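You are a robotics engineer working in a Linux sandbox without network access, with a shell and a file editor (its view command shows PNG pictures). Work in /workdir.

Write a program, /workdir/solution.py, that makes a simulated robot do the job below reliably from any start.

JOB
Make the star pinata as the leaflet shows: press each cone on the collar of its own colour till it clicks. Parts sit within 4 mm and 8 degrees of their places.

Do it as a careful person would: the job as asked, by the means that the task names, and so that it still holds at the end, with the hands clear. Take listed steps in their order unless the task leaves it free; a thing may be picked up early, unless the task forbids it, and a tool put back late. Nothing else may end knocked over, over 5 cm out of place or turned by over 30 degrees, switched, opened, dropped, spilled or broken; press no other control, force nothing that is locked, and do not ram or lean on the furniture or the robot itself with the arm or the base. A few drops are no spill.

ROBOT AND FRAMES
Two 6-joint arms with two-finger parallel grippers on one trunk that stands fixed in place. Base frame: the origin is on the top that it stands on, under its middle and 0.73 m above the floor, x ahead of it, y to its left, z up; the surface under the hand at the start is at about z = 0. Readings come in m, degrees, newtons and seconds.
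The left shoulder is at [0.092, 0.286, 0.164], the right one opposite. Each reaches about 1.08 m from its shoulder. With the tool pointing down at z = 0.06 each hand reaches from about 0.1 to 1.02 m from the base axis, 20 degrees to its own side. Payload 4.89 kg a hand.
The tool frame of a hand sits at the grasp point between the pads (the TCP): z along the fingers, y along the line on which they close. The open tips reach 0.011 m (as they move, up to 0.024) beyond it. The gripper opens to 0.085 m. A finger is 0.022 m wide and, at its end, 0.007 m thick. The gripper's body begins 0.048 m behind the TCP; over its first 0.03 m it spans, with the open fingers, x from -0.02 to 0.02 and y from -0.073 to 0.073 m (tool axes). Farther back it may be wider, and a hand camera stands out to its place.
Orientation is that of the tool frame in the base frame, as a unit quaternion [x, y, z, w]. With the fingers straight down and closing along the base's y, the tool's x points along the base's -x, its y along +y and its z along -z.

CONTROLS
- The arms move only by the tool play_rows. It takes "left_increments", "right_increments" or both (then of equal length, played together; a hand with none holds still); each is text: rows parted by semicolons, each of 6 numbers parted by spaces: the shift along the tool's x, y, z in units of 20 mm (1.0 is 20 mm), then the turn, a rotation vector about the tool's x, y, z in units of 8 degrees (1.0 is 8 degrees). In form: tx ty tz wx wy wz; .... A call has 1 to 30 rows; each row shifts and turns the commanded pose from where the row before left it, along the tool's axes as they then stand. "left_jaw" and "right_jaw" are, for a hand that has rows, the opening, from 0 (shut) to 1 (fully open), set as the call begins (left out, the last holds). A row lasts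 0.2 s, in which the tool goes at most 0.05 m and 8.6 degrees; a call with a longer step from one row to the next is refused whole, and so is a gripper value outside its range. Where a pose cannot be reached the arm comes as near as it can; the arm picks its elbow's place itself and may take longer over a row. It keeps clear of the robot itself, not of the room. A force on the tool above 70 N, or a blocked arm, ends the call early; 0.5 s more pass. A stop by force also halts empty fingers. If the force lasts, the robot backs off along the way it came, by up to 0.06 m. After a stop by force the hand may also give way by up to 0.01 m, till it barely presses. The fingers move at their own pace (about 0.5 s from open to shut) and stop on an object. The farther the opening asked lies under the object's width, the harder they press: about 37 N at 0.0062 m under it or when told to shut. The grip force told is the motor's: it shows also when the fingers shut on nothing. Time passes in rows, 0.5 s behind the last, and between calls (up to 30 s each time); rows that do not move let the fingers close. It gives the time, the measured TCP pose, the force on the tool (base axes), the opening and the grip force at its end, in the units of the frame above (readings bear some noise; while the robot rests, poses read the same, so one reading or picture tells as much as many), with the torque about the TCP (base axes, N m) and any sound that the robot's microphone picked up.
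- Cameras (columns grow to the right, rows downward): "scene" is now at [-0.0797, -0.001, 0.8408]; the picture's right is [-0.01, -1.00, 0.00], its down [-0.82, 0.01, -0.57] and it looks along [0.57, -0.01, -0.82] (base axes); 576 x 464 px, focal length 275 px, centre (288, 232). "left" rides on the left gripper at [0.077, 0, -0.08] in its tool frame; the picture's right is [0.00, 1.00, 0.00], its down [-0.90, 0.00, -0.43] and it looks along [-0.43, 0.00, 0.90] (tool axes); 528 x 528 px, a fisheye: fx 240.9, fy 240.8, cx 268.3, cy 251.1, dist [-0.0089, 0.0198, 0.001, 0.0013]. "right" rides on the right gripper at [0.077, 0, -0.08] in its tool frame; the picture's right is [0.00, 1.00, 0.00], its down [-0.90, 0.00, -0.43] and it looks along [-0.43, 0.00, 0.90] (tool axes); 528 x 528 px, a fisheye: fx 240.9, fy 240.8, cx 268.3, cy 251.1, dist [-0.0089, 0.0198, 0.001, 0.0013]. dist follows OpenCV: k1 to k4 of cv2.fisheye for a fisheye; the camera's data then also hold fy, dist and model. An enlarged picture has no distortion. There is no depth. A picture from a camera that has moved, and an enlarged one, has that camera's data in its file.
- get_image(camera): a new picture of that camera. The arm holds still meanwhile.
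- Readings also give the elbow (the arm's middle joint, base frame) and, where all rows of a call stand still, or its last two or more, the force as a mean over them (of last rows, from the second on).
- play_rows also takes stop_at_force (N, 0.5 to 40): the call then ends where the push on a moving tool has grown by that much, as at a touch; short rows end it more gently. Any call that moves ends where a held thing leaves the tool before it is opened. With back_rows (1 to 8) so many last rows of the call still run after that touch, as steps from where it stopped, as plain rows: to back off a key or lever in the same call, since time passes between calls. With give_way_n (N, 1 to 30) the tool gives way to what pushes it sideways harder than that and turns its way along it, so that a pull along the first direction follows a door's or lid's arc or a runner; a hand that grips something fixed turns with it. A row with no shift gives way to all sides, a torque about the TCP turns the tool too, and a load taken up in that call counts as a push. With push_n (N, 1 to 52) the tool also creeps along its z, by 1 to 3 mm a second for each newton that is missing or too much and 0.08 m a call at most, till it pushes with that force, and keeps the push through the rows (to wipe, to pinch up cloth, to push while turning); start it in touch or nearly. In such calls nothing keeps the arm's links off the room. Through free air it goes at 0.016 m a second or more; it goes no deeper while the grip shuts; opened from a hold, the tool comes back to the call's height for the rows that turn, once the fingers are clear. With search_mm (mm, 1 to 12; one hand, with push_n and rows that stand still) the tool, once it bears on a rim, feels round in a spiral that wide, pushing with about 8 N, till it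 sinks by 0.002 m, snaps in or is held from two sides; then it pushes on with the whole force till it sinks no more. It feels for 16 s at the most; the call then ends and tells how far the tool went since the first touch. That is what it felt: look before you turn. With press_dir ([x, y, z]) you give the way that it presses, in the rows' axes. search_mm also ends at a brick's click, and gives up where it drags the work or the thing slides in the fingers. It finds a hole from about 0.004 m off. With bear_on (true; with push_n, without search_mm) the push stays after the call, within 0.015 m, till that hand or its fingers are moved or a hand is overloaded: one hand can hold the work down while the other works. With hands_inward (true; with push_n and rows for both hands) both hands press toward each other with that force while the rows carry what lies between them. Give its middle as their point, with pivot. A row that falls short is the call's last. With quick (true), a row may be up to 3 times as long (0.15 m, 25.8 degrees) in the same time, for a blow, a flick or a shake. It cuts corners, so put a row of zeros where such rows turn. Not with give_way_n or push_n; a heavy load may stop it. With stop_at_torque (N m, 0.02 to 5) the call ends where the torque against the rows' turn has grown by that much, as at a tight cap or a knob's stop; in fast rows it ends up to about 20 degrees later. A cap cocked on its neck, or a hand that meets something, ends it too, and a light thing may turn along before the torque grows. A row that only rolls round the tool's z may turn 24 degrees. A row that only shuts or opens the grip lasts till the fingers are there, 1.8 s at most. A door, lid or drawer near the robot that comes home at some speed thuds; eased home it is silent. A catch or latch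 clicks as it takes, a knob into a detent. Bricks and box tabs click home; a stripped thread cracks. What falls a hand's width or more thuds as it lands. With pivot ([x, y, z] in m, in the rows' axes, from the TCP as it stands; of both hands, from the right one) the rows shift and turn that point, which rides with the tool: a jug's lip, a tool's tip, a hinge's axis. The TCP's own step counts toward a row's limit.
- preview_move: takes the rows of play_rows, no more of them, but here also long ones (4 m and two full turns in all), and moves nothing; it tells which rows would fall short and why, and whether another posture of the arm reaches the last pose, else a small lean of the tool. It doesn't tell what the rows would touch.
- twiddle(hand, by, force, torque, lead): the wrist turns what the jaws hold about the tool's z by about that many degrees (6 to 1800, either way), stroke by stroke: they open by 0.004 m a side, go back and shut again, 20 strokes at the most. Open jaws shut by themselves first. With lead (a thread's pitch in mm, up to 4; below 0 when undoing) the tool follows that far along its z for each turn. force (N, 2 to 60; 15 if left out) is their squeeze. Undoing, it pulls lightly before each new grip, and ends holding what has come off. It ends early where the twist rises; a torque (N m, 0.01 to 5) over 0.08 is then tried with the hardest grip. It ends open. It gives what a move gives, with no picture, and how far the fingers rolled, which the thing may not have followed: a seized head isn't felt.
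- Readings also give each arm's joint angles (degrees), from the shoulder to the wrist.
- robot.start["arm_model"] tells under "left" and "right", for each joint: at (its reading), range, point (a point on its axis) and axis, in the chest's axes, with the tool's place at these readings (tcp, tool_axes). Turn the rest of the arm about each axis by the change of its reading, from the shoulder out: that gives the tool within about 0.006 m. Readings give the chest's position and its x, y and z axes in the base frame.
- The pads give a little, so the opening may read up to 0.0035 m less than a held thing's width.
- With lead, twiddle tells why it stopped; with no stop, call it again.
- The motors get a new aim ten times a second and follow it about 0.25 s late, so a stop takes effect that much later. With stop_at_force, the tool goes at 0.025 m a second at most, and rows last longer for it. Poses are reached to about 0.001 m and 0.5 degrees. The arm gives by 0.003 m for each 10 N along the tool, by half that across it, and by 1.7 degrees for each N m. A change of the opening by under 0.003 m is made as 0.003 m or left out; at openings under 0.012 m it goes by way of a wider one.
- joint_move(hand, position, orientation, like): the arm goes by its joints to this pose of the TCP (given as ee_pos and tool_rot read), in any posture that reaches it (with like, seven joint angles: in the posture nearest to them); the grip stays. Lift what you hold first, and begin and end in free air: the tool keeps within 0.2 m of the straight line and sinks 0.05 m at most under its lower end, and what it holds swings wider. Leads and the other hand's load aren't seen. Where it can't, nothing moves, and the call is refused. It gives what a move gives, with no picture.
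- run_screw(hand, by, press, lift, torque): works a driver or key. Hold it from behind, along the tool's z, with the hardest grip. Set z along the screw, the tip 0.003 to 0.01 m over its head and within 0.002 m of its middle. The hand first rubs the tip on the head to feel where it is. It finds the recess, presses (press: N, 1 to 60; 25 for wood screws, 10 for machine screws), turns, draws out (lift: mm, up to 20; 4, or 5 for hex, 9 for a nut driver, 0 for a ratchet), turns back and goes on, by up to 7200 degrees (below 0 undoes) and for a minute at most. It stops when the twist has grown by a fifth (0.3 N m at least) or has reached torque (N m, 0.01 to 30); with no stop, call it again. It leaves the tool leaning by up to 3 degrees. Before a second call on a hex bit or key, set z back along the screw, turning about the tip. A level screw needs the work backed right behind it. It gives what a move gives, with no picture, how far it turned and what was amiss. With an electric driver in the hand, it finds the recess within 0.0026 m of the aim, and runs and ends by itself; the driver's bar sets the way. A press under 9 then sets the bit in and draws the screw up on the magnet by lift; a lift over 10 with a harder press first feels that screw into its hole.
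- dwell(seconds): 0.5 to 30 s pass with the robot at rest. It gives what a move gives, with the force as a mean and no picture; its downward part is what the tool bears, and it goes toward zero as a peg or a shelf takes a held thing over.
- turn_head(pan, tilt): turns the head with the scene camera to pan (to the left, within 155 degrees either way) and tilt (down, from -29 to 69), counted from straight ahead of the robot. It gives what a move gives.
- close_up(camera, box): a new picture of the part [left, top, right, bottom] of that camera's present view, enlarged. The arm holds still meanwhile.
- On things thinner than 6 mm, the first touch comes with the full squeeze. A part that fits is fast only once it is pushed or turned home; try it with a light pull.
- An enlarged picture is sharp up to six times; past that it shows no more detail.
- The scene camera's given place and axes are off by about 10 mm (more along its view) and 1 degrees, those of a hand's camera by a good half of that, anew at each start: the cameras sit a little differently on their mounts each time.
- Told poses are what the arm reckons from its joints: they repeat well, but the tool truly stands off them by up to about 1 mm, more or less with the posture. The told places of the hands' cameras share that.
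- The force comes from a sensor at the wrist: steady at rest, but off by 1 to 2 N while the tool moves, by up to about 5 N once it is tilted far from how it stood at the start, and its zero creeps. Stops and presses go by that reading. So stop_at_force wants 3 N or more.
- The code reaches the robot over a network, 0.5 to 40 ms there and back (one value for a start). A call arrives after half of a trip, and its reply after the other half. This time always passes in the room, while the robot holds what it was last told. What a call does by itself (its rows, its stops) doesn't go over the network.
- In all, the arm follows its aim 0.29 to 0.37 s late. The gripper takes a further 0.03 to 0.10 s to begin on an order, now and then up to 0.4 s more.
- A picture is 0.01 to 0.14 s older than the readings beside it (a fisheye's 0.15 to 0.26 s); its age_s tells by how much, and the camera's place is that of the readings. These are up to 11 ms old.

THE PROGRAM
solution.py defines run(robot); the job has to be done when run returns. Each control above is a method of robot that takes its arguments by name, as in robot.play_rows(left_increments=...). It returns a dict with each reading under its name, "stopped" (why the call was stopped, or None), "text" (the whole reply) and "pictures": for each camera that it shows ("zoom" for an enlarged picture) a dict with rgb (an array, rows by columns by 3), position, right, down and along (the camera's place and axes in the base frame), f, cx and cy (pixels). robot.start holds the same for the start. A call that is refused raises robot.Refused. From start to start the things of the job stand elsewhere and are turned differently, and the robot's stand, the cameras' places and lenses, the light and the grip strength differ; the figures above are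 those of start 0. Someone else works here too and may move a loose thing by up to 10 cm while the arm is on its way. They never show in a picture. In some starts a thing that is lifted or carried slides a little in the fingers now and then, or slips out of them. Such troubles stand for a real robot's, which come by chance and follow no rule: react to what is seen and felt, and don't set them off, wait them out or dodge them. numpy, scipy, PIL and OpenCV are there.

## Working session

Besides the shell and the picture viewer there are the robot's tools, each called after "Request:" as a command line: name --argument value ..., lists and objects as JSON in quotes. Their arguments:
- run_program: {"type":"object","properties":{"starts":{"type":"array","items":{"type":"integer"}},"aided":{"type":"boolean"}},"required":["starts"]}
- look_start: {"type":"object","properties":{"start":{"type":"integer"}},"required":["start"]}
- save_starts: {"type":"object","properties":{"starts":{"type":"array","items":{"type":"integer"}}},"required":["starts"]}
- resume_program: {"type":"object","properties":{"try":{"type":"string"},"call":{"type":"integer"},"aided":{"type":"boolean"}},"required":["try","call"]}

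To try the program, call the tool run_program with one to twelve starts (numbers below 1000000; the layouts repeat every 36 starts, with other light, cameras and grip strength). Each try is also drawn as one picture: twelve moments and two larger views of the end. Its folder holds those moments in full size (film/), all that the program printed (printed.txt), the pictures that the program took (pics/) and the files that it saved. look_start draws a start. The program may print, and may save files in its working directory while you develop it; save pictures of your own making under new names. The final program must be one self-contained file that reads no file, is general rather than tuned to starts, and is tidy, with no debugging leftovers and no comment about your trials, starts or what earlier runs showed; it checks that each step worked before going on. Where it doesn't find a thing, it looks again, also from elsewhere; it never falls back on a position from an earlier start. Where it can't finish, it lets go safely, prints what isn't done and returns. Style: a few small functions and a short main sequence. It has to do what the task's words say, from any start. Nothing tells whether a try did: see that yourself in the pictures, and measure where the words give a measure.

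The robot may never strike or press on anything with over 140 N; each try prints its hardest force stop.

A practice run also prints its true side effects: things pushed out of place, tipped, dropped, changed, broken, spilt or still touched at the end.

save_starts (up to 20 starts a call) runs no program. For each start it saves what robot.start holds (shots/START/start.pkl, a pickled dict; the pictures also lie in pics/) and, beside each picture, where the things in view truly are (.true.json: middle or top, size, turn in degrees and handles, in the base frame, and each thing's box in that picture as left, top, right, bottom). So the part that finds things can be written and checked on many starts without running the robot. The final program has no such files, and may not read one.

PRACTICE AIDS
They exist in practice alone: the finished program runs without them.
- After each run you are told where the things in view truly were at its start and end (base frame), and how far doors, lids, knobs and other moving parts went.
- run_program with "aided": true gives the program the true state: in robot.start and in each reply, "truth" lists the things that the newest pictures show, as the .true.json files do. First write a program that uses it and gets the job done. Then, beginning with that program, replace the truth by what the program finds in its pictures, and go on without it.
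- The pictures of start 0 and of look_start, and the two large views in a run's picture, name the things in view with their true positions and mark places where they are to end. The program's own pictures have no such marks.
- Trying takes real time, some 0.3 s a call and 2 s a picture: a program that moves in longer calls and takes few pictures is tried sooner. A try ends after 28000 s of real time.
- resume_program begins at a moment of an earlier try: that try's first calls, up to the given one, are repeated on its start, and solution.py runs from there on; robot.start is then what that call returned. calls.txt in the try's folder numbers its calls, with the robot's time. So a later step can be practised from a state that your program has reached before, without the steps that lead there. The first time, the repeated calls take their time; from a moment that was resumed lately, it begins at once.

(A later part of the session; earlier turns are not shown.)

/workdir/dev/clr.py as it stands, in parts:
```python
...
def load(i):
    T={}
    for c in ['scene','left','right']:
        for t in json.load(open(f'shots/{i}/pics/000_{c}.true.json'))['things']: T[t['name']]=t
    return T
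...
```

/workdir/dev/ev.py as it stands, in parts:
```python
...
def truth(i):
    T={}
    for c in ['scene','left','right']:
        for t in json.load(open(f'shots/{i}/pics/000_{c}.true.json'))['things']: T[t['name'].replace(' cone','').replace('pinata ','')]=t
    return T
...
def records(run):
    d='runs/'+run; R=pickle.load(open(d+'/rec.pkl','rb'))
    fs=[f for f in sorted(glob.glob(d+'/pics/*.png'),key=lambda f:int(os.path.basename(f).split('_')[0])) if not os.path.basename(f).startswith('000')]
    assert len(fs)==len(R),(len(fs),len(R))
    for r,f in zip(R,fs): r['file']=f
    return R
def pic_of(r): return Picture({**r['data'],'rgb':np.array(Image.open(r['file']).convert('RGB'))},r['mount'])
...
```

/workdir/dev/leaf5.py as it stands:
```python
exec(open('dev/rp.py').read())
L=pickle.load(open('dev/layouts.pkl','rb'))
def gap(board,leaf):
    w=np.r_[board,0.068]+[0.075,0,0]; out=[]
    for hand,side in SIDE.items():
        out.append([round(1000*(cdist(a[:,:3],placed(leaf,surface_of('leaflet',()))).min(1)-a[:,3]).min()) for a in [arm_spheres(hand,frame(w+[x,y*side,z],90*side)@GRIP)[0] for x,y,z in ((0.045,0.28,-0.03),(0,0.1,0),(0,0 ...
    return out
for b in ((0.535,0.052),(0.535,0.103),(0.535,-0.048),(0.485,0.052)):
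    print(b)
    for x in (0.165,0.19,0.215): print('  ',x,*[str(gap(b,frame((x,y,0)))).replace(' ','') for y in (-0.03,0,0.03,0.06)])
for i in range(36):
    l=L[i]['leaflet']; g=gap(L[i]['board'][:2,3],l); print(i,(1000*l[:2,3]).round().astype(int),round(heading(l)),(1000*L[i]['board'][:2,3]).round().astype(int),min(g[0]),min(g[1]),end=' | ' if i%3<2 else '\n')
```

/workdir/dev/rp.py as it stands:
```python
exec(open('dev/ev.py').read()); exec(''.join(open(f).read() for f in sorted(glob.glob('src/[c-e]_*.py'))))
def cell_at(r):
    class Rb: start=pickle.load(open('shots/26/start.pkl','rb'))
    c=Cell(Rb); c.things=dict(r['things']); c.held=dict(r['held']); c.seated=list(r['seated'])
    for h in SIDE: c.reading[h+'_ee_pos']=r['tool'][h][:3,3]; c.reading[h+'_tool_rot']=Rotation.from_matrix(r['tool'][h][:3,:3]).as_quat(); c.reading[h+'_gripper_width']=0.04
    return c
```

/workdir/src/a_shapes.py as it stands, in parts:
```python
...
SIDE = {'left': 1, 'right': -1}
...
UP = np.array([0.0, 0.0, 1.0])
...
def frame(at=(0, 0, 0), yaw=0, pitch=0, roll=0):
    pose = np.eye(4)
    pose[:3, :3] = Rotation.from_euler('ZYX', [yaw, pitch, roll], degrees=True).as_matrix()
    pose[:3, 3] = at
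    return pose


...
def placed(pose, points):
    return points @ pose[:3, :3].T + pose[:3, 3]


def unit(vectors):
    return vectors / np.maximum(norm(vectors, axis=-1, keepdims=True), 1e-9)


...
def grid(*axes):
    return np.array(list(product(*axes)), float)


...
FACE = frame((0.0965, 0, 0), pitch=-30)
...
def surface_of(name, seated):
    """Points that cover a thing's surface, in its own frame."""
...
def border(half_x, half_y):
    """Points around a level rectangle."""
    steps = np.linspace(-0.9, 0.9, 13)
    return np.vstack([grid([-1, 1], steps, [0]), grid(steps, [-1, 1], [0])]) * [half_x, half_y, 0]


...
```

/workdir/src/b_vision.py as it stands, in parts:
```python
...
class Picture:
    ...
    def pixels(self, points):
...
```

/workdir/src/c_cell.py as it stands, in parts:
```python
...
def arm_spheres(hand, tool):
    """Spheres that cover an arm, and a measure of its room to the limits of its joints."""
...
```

```bash
cd /workdir && for s in 11 53; do echo == $s; grep -n -i -E "leaflet|TROUBLE|#[0-9]+ [a-zA-Z]" runs/024_start$s/debug.txt | grep -v -E "snap|None" | cut -c1-200 | head -30; cat runs/024_start$s/printed.txt | head -20; done; python3 dev/leaf5.py; python3 - <<E
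import json,pickle
t=json.load(open('shots/11/pics/000_scene.true.json'))
for x in t['things']: print(x)
print([k for k in t])
E
```

```text
== 11
2:    0   spot p0 get_ready leaflet [] (211,33,0) 6 
17:   50   spot p9 get_ready leaflet [] (196,27,0) 4 
18:   50   spot p10 place_leaflet leaflet [] (196,27,0) 4 
19:   50 carry_leaflet #21
23:   84   spot p11 place_leaflet leaflet [] (190,0,0) -0 
265:  744   spot p66 place_leaflet leaflet [] (190,0,0) -0 
266:  744 carry_leaflet #398
271:  763   TROUBLE in carry_leaflet the right hand did not get there (out of reach)
273:  778   spot p67 place_leaflet leaflet [] (196,9,0) 3 
274:  778 carry_leaflet #410
280:  797   TROUBLE in carry_leaflet the right hand did not get there (out of reach)
282:  811   spot p68 place_leaflet leaflet [] (199,9,0) 3 
283:  811 carry_leaflet #422
288:  831   TROUBLE in carry_leaflet the right hand did not get there (out of reach)
290:  846   spot p69 place_leaflet leaflet [] (196,9,0) 3 
291:  846 carry_leaflet #434
296:  865   TROUBLE in carry_leaflet the right hand did not get there (out of reach)
Trouble: the right hand did not get there (out of reach)
Trouble: the right hand did not get there (out of reach)
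Trouble: the right hand did not get there (out of reach)
Trouble: the right hand did not get there (out of reach)
Not done: the leaflet is not back in its place.
The star is complete.
== 53
2:    0   spot p0 get_ready leaflet [] (178,30,0) -3 
17:   50   spot p9 get_ready leaflet [] (172,18,0) -3 
18:   50   spot p10 place_leaflet leaflet [] (172,18,0) -3 
19:   50 carry_leaflet #21
23:   83   spot p11 place_leaflet leaflet [] (187,0,0) -0 
29:   96    #40 stopped in row 7 (left hand): the force on the tool changed by as much as was asked {}
30:   98   TROUBLE in grasp the left hand met something
31:   98   TROUBLE in pick_up the left hand met something
32:   98   TROUBLE in fit_cone the left hand met something
133:  408    #201 stopped in row 11 (left hand): the force on the tool changed by as much as was asked {}
136:  416    #206 stopped in row 8 (right hand): the held thing left the tool {}
138:  420   TROUBLE in pick_up the left hand did not get there (stopped in row 8 (right hand): the held thing left the tool; the commanded pose is now the measured one)
139:  420   TROUBLE in fit_cone the left hand did not get there (stopped in row 8 (right hand): the held thing left the tool; the commanded pose is now the measured one)
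249:  708    #365 stopped in row 4 (right hand): the held thing left the tool {}
293:  801   spot p72 place_leaflet leaflet [] (193,0,0) -0 
294:  801 carry_leaflet #418
298:  835   spot p73 place_leaflet leaflet [] (193,21,0) -10 
300:  837   spot p74 place_leaflet leaflet [] (196,21,0) -9 
301:  837 carry_leaflet #433
305:  871   spot p75 place_leaflet leaflet [] (196,33,0) -7 
307:  874   spot p76 place_leaflet leaflet [] (199,24,0) -9 
308:  874 carry_leaflet #448
312:  908   spot p77 place_leaflet leaflet [] (190,21,0) -7 
314:  910   spot p78 place_leaflet leaflet [] (190,21,0) -7 
315:  910 carry_leaflet #463
319:  944   spot p79 place_leaflet leaflet [] (193,30,0) -7 
Trouble: the left hand met something
Trouble: the left hand did not get there (stopped in row 8 (right hand): the held thing left the tool; the commanded pose is now the measured one)
Trouble: the leaflet did not follow
Trouble: the leaflet did not follow
Trouble: the leaflet did not follow
Trouble: the leaflet did not follow
Not done: the leaflet is not back in its place.
The star is complete.
(0.535, 0.052)
   0.165 [[68,53,61],[0,-6,-6]] [[38,23,31],[30,19,23]] [[8,-6,1],[60,47,53]] [[-20,-34,-28],[89,76,83]]
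   0.19 [[71,58,63],[1,6,4]] [[41,30,34],[31,27,30]] [[12,4,4],[61,53,58]] [[-18,-14,-23],[91,81,87]]
   0.215 [[75,67,69],[9,25,20]] [[45,41,41],[36,42,41]] [[15,20,15],[65,64,66]] [[-14,8,-5],[94,89,93]]
(0.535, 0.103)
   0.165 [[71,58,65],[-4,-9,-8]] [[42,28,36],[26,15,21]] [[13,-2,6],[56,43,50]] [[-17,-31,-24],[86,72,80]]
   0.19 [[75,60,68],[-3,7,6]] [[46,31,38],[27,26,29]] [[18,3,9],[56,50,56]] [[-12,-20,-20],[86,77,84]]
   0.215 [[80,68,72],[7,26,22]] [[50,41,43],[33,40,41]] [[22,18,15],[61,60,65]] [[-8,2,-10],[90,84,91]]
(0.535, -0.048)
   0.165 [[60,47,53],[8,-6,1]] [[30,19,23],[37,23,31]] [[0,-7,-6],[67,53,61]] [[-29,-24,-34],[97,83,91]]
   0.19 [[61,53,58],[11,4,4]] [[31,27,30],[41,30,33]] [[1,6,4],[71,58,63]] [[-28,-4,-14],[101,87,93]]
   0.215 [[65,64,67],[15,20,15]] [[36,42,41],[44,41,41]] [[9,25,20],[74,66,69]] [[-13,18,8],[104,93,97]]
(0.485, 0.052)
   0.165 [[68,55,61],[0,2,-3]] [[38,25,31],[30,25,25]] [[9,-3,1],[59,52,55]] [[-20,-26,-27],[89,80,84]]
   0.19 [[71,62,64],[2,18,11]] [[41,35,35],[31,37,35]] [[12,11,7],[61,61,62]] [[-17,-4,-18],[91,87,90]]
   0.215 [[75,73,71],[13,38,31]] [[46,50,44],[39,53,50]] [[16,31,20],[67,74,73]] [[-12,20,3],[95,98,99]]
0 [183  -3] -6 [535 -48] 32 27 | 1 [221 118] 4 [535  52] -45 144 | 2 [215 119] 3 [535  52] -44 143
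3 [164 -59] 2 [535 -48] 77 -30 | 4 [212  22] -2 [535  52] 22 54 | 5 [202  10] 3 [535   2] 24 46
6 [203 110] -8 [535  52] -24 136 | 7 [186   3] -9 [535  52] 35 31 | 8 [199  30] 12 [535  52] 9 67
9 [204  68] -7 [535 -48] -7 101 | 10 [183 -19] 3 [535  52] 46 10 | 11 [192  20] 4 [535 -48] 9 52
12 [176 -28] -4 [485   2] 57 2 | 13 [171   6] 2 [485   2] 21 34 | 14 [174  39] -3 [535  52] -8 59
15 [173  12] 0 [535 -48] 10 37 | 16 [179  33] -2 [485   2] 2 60 | 17 [173  17] -3 [535 -48] 9 43
18 [170  16] -3 [535  52] 9 36 | 19 [202  83] 11 [535 -48] -41 119 | 20 [205 -11] 8 [535  52] 46 29
21 [179  57] 3 [535 -48] -28 81 | 22 [200  -6] -2 [535  52] 41 26 | 23 [197  -4] 6 [535  52] 36 30
24 [201   5] 3 [535  52] 28 37 | 25 [173 -41] 2 [485  52] 67 -12 | 26 [200  -2] 2 [535  52] 35 30
27 [190  84] -4 [535  52] -43 105 | 28 [164  -4] 0 [485   2] 29 20 | 29 [210 102] 0 [535 103] -43 120
30 [187  20] 2 [535   2] 10 46 | 31 [203  21] -2 [535  52] 19 49 | 32 [ 186 -134] 1 [485   2] 159 -42
33 [217 -14] -5 [535  52] 59 24 | 34 [174 -32] -3 [535 -48] 51 -6 | 35 [203 -16] 10 [535 -48] 47 31
{'name': 'pinata ball', 'centre': [0.522, 0.011, 0.068], 'size': [0.147, 0.147, 0.118], 'yaw': -111.0, 'tilt': 0, 'foot_top_z': [0.009, 0.127], 'box': [238, 230, 284, 276]}
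{'name': 'red cone', 'centre': [0.565, -0.341, 0.037], 'size': [0.055, 0.055, 0.131], 'yaw': 90.0, 'tilt': 90, 'foot_top_z': [0.009, 0.064], 'box': [340, 233, 379, 249]}
{'name': 'yellow cone', 'centre': [0.655, 0.245, 0.037], 'size': [0.055, 0.055, 0.131], 'yaw': 90.0, 'tilt': 90, 'foot_top_z': [0.009, 0.064], 'box': [177, 225, 215, 240]}
{'name': 'blue cone', 'centre': [0.475, 0.245, 0.037], 'size': [0.055, 0.055, 0.131], 'yaw': 90.0, 'tilt': 90, 'foot_top_z': [0.009, 0.064], 'box': [169, 266, 213, 283]}
{'name': 'orange cone', 'centre': [0.565, 0.245, 0.037], 'size': [0.055, 0.055, 0.131], 'yaw': 90.0, 'tilt': 90, 'foot_top_z': [0.009, 0.064], 'box': [173, 244, 214, 260]}
{'name': 'green cone', 'centre': [0.655, -0.341, 0.037], 'size': [0.055, 0.055, 0.131], 'yaw': 90.0, 'tilt': 90, 'foot_top_z': [0.009, 0.064], 'box': [335, 215, 371, 230]}
{'name': 'purple cone', 'centre': [0.475, -0.341, 0.037], 'size': [0.055, 0.055, 0.131], 'yaw': 90.0, 'tilt': 90, 'foot_top_z': [0.009, 0.064], 'box': [346, 253, 387, 270]}
{'name': 'pink cone', 'centre': [0.37, 0.309, 0.023], 'size': [0.055, 0.055, 0.131], 'yaw': 153.0, 'tilt': 102, 'foot_top_z': [-0.023, 0.069], 'box': [145, 294, 191, 320]}
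{'name': 'pinata board', 'centre': [0.535, -0.048, 0.019], 'size': [0.74, 0.36, 0.038], 'yaw': 90.0, 'tilt': 0, 'foot_top_z': [0.0, 0.038], 'box': [163, 214, 399, 318]}
['time_s', 'things']
```

View /workdir/runs/024_start11/film.png

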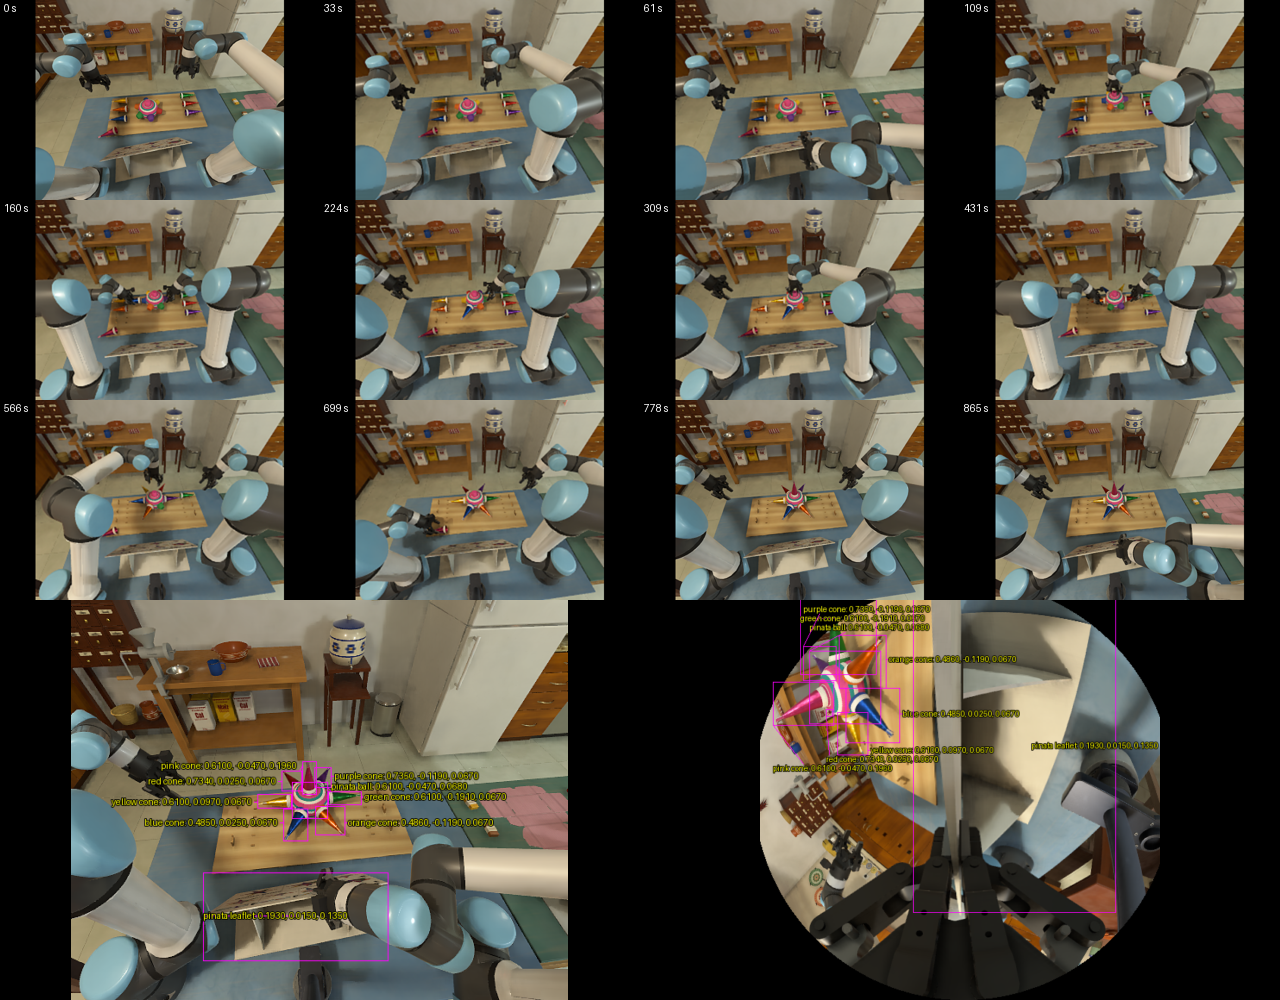

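Request:
save_starts --starts '[100,101,102,103,104,105,106,107,108,109,110,111,112,113,114,115,116,117,118,119]'

```text
shots/100: start.pkl, pics/000_scene.true.json, pics/000_right.true.json, pics/000_left.true.json
shots/101: start.pkl, pics/000_scene.true.json, pics/000_right.true.json, pics/000_left.true.json
shots/102: start.pkl, pics/000_scene.true.json, pics/000_right.true.json, pics/000_left.true.json
shots/103: start.pkl, pics/000_scene.true.json, pics/000_right.true.json, pics/000_left.true.json
shots/104: start.pkl, pics/000_scene.true.json, pics/000_right.true.json, pics/000_left.true.json
shots/105: start.pkl, pics/000_scene.true.json, pics/000_right.true.json, pics/000_left.true.json
shots/106: start.pkl, pics/000_scene.true.json, pics/000_right.true.json, pics/000_left.true.json
shots/107: start.pkl, pics/000_scene.true.json, pics/000_right.true.json, pics/000_left.true.json
shots/108: start.pkl, pics/000_scene.true.json, pics/000_right.true.json, pics/000_left.true.json
shots/109: start.pkl, pics/000_scene.true.json, pics/000_right.true.json, pics/000_left.true.json
shots/110: start.pkl, pics/000_scene.true.json, pics/000_right.true.json, pics/000_left.true.json
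shots/111: start.pkl, pics/000_scene.true.json, pics/000_right.true.json, pics/000_left.true.json
shots/112: start.pkl, pics/000_scene.true.json, pics/000_right.true.json, pics/000_left.true.json
shots/113: start.pkl, pics/000_scene.true.json, pics/000_right.true.json, pics/000_left.true.json
shots/114: start.pkl, pics/000_scene.true.json, pics/000_right.true.json, pics/000_left.true.json
shots/115: start.pkl, pics/000_scene.true.json, pics/000_right.true.json, pics/000_left.true.json
shots/116: start.pkl, pics/000_scene.true.json, pics/000_right.true.json, pics/000_left.true.json
shots/117: start.pkl, pics/000_scene.true.json, pics/000_right.true.json, pics/000_left.true.json
shots/118: start.pkl, pics/000_scene.true.json, pics/000_right.true.json, pics/000_left.true.json
shots/119: start.pkl, pics/000_scene.true.json, pics/000_right.true.json, pics/000_left.true.json
```

Request:
save_starts --starts '[120,121,122,123,124,125,126,127,128,129,130,131,132,133,134,135,136,137,138,139]'

```text
shots/120: start.pkl, pics/000_scene.true.json, pics/000_right.true.json, pics/000_left.true.json
shots/121: start.pkl, pics/000_scene.true.json, pics/000_right.true.json, pics/000_left.true.json
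shots/122: start.pkl, pics/000_scene.true.json, pics/000_right.true.json, pics/000_left.true.json
shots/123: start.pkl, pics/000_scene.true.json, pics/000_right.true.json, pics/000_left.true.json
shots/124: start.pkl, pics/000_scene.true.json, pics/000_right.true.json, pics/000_left.true.json
shots/125: start.pkl, pics/000_scene.true.json, pics/000_right.true.json, pics/000_left.true.json
shots/126: start.pkl, pics/000_scene.true.json, pics/000_right.true.json, pics/000_left.true.json
shots/127: start.pkl, pics/000_scene.true.json, pics/000_right.true.json, pics/000_left.true.json
shots/128: start.pkl, pics/000_scene.true.json, pics/000_right.true.json, pics/000_left.true.json
shots/129: start.pkl, pics/000_scene.true.json, pics/000_right.true.json, pics/000_left.true.json
shots/130: start.pkl, pics/000_scene.true.json, pics/000_right.true.json, pics/000_left.true.json
shots/131: start.pkl, pics/000_scene.true.json, pics/000_right.true.json, pics/000_left.true.json
shots/132: start.pkl, pics/000_scene.true.json, pics/000_right.true.json, pics/000_left.true.json
shots/133: start.pkl, pics/000_scene.true.json, pics/000_right.true.json, pics/000_left.true.json
shots/134: start.pkl, pics/000_scene.true.json, pics/000_right.true.json, pics/000_left.true.json
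shots/135: start.pkl, pics/000_scene.true.json, pics/000_right.true.json, pics/000_left.true.json
shots/136: start.pkl, pics/000_scene.true.json, pics/000_right.true.json, pics/000_left.true.json
shots/137: start.pkl, pics/000_scene.true.json, pics/000_right.true.json, pics/000_left.true.json
shots/138: start.pkl, pics/000_scene.true.json, pics/000_right.true.json, pics/000_left.true.json
shots/139: start.pkl, pics/000_scene.true.json, pics/000_right.true.json, pics/000_left.true.json
```

```bash
cd /workdir && cat dev/rp.py; cat dev/mklay.py; cat > /tmp/a.py <<'E'
exec(open('dev/rp.py').read())
for run,idx in (('024_start11',(67,68,69)),('024_start53',(73,75,77,79))):
    R=records(run)
    for i in idx:
        r=R[i]; t=r['truth'].get('leaflet')
        if not t: print(run,i,'no truth'); continue
        pose=frame((*t['centre'][:2],0),t['yaw']-90)
        S=placed(pose,surface_of('leaflet',()))
        a,_=arm_spheres('left',r['tool']['left']); sh=a[0,:3]; inward=unit(sh-[0.06,0.42,0.164])
        print(run,i,t['centre'],t['yaw'],t['size'],'tool',r['tool']['left'][:3,3].round(3),'housing gap',round(1000*(norm(S-(sh+0.02*inward),axis=1).min()-0.06),1),'model gap',round(1000*(cdist(a[:,:3],S).min(1)-a[:,3]).min(),1))
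E
python3 /tmp/a.py
```

```text
exec(open('dev/ev.py').read()); exec(''.join(open(f).read() for f in sorted(glob.glob('src/[c-e]_*.py'))))
def cell_at(r):
    class Rb: start=pickle.load(open('shots/26/start.pkl','rb'))
    c=Cell(Rb); c.things=dict(r['things']); c.held=dict(r['held']); c.seated=list(r['seated'])
    for h in SIDE: c.reading[h+'_ee_pos']=r['tool'][h][:3,3]; c.reading[h+'_tool_rot']=Rotation.from_matrix(r['tool'][h][:3,:3]).as_quat(); c.reading[h+'_gripper_width']=0.04
    return c
exec(open('dev/ev.py').read())
L={}
for i in range(36):
    s=pickle.load(open(f'shots/{i}/start.pkl','rb')); T=truth(i)
    pic=Picture(s['pictures']['scene'],np.eye(4)); th={}
    b,_=search(pic,marks_of('ball',()),frame((0.53,0.02,0.068)),(0.22,0.3,180)); off=b[:3,3]-T['ball']['centre']
    pic.blank(placed(b,surface_of('ball',())))
    th['ball']=frame(T['ball']['centre'],T['ball']['yaw'])
    c=(np.array(T['red']['centre'])+T['orange']['centre'])/2; th['board']=frame((c[0]-0.03,c[1],0.009))
    if 'leaflet' in T: l=T['leaflet']; th['leaflet']=frame((*l['centre'][:2],0),l['yaw']-90)
    else: th['leaflet']=moved(search(pic,marks_of('leaflet',()),frame((0.2,0,0)),(0.1,0.2,24))[0],-off*0.6*[1,1,0])
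    for n in ORDER[:6]:
        sg=np.sign(T[n]['centre'][1]-c[1]); th[n]=frame(T[n]['centre'],90*sg)@frame((-0.0104,0,0))
    p,_=search(pic,marks_of('pink',()),frame(T['pink']['centre']+off),(0.03,0.03,180))
    p,sh=max((fit(pic,parts_of('pink',()),p@frame(yaw=y,pitch=4),(0.01,0.01,0.004,0,5,10)) for y in (0,180)),key=lambda a:a[1])
    th['pink']=frame(T['pink']['centre'],heading(p),8)@frame((-0.0104,0,0))
    print(i,np.round(th['pink'][:3,3],3),round(heading(p)),T['pink']['yaw'],T['pink'].get('tilt'),round(sh,2))
    L[i]=th
pickle.dump(L,open('dev/layouts.pkl','wb'))
024_start11 67 no truth
024_start11 68 no truth
024_start11 69 no truth
024_start53 73 no truth
024_start53 75 no truth
024_start53 77 no truth
024_start53 79 no truth
```

```bash
cd /workdir && cat > /tmp/a.py <<'E'
exec(open('dev/rp.py').read())
for run,i,pose in (('024_start11',69,frame((0.193,0.015,0),3)),('024_start53',79,frame((0.187,0.025,0),-7))):
    R=records(run); r=R[i]
    S=placed(pose,surface_of('leaflet',()))
    a,_=arm_spheres('left',r['tool']['left']); sh=a[0,:3]; inward=unit(sh-[0.06,0.42,0.164])
    print(run,i,'tool',r['tool']['left'][:3,3].round(3),'shoulder',sh.round(3),'housing gap',round(1000*(norm(S-(sh+0.02*inward),axis=1).min()-0.06),1),'model gap',round(1000*(cdist(a[:,:3],S).min(1)-a[:,3]).min(),1))
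n=0
for i in list(range(36))+list(range(100,140)):
    T=truth(i)
    if 'leaflet' in T: n+=1; last=T['leaflet']
print(n,last)
ims=[]
for i in (32,1,3,29):
    s=pickle.load(open(f'shots/{i}/start.pkl','rb')); im=s['pictures']['scene']['rgb'][250:440,130:450]
    ims.append(cv2.resize(im,None,fx=3,fy=3,interpolation=cv2.INTER_CUBIC))
Image.fromarray(np.vstack([np.hstack(ims[:2]),np.hstack(ims[2:])])).save('m.png')
E
python3 /tmp/a.py
```

```text
024_start11 69 tool [0.541 0.38  0.259] shoulder [0.12  0.295 0.164] housing gap 12.0 model gap 26.2
024_start53 79 tool [0.599 0.43  0.26 ] shoulder [0.124 0.298 0.164] housing gap 23.1 model gap 20.9
40 {'name': 'pinata leaflet', 'centre': [0.21, 0.102, 0.133], 'size': [0.42, 0.193, 0.265], 'yaw': 90.0, 'tilt': 0, 'foot_top_z': [0.0, 0.265], 'box': [251, -29, 527, 112]}
```

View /workdir/m.png

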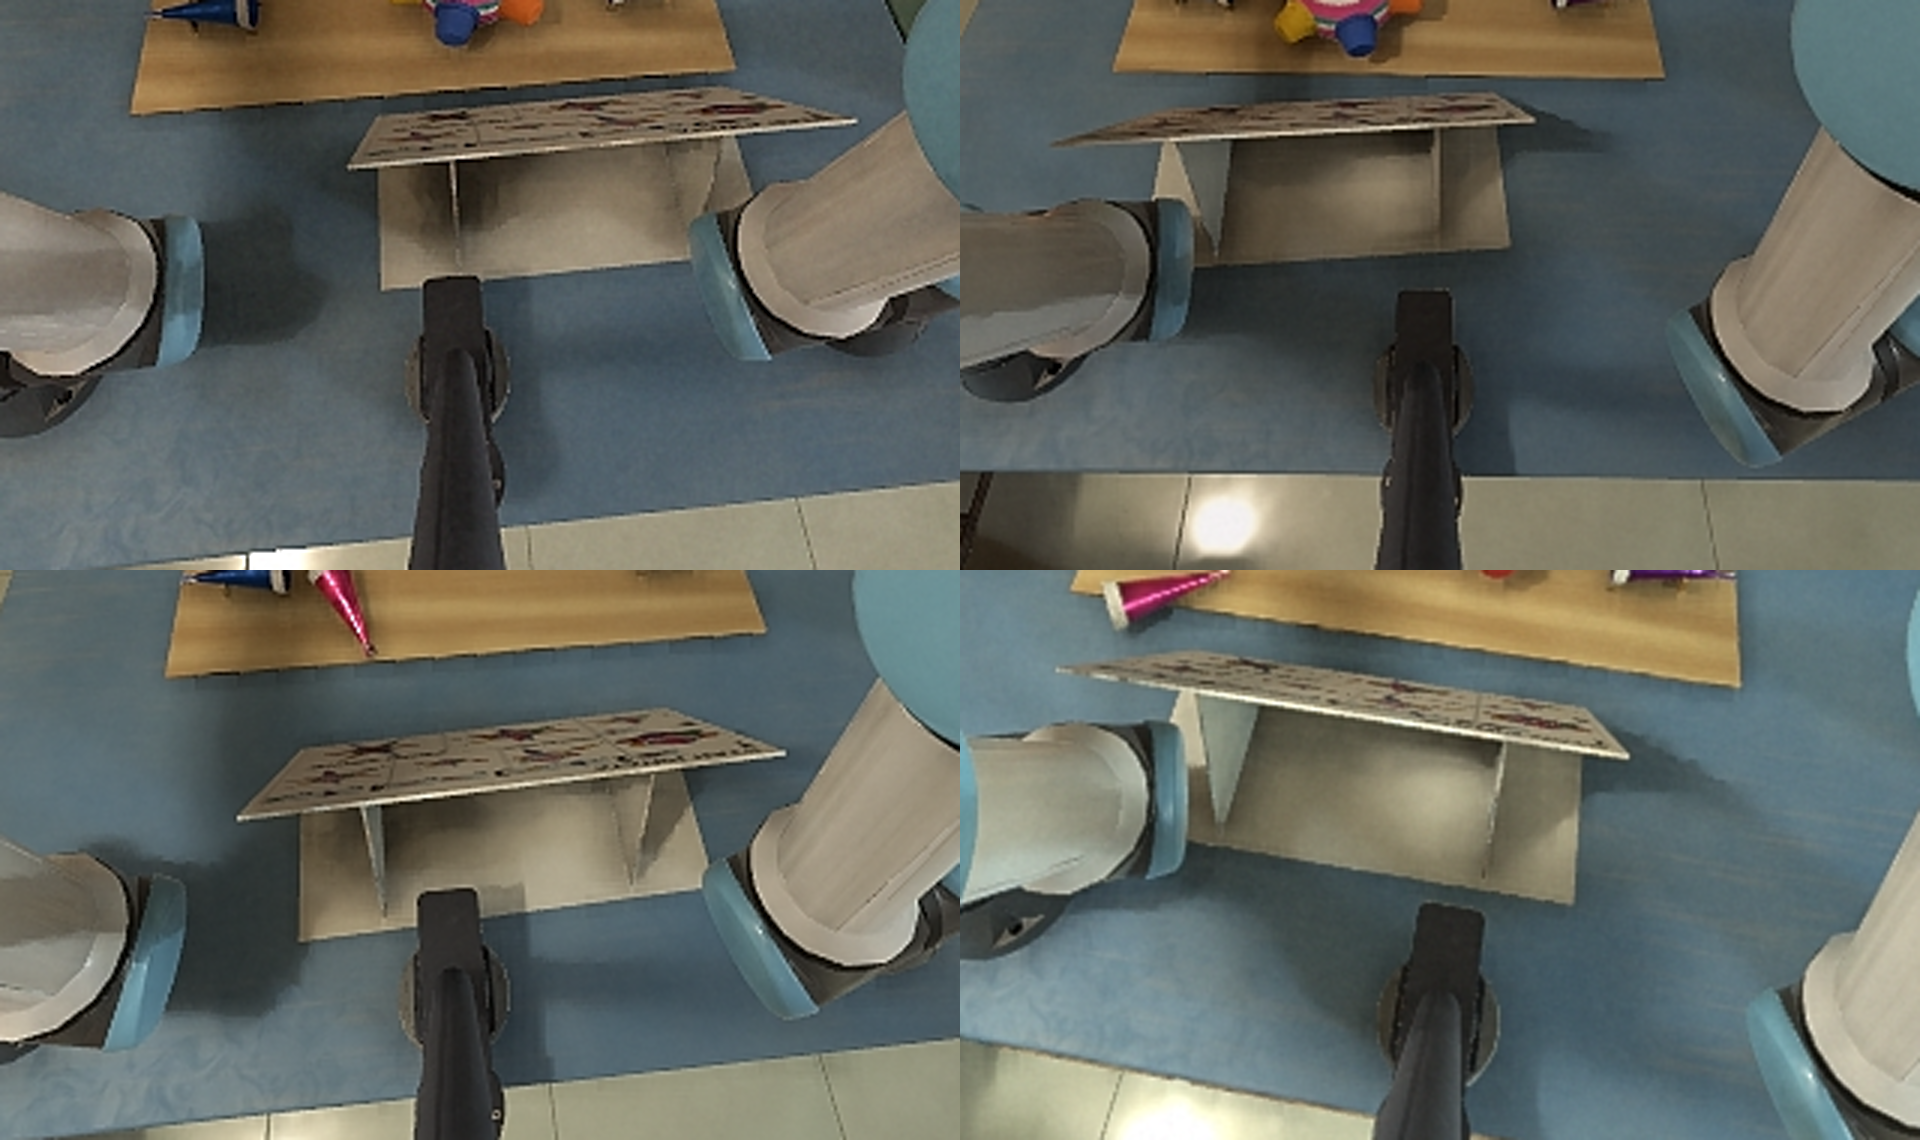

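```bash
cd /workdir && cat > /tmp/a.py <<'E'
exec(open('dev/rp.py').read())
ims=[]
for run,i,pose in (('024_start11',69,frame((0.193,0.015,0),3)),('024_start9',9,frame((0.204,0.068,0),-7))):
    R=records(run); r=R[i]; p=pic_of(r); K=4
    im=cv2.resize(p.data['rgb'],None,fx=K,fy=K,interpolation=cv2.INTER_CUBIC)
    dot=lambda P,c:[cv2.circle(im,tuple(int(v) for v in np.round((q+0.5)*K-0.5)),2,c,-1) for q in p.pixels(P)]
    for h in SIDE:
        a,_=arm_spheres(h,r['tool'][h]); sh=a[0,:3]; inward=unit(sh-[0.06,0.42*SIDE[h],0.164]); out=np.cross(inward,UP)
        t=np.linspace(0,6.28,40)[:,None]
        dot(sh+0.075*inward+0.06*(np.cos(t)*out+np.sin(t)*UP),(255,0,0))
    dot(placed(pose@FACE,grid([0],np.linspace(-.21,.21,22),[0,.303])),(255,255,0))
    dot(placed(pose,border(0.0965,0.21)),(0,255,0))
    for y in (-0.147,0.147):
        dot(placed(pose,np.linspace((-0.09,y,0),(-0.02,y,0.2),15)),(255,0,255))
    ims.append(im[270*K:440*K,100*K:500*K])
Image.fromarray(np.vstack(ims)).save('m.png')
E
python3 /tmp/a.py
```

```text
(no output)
```

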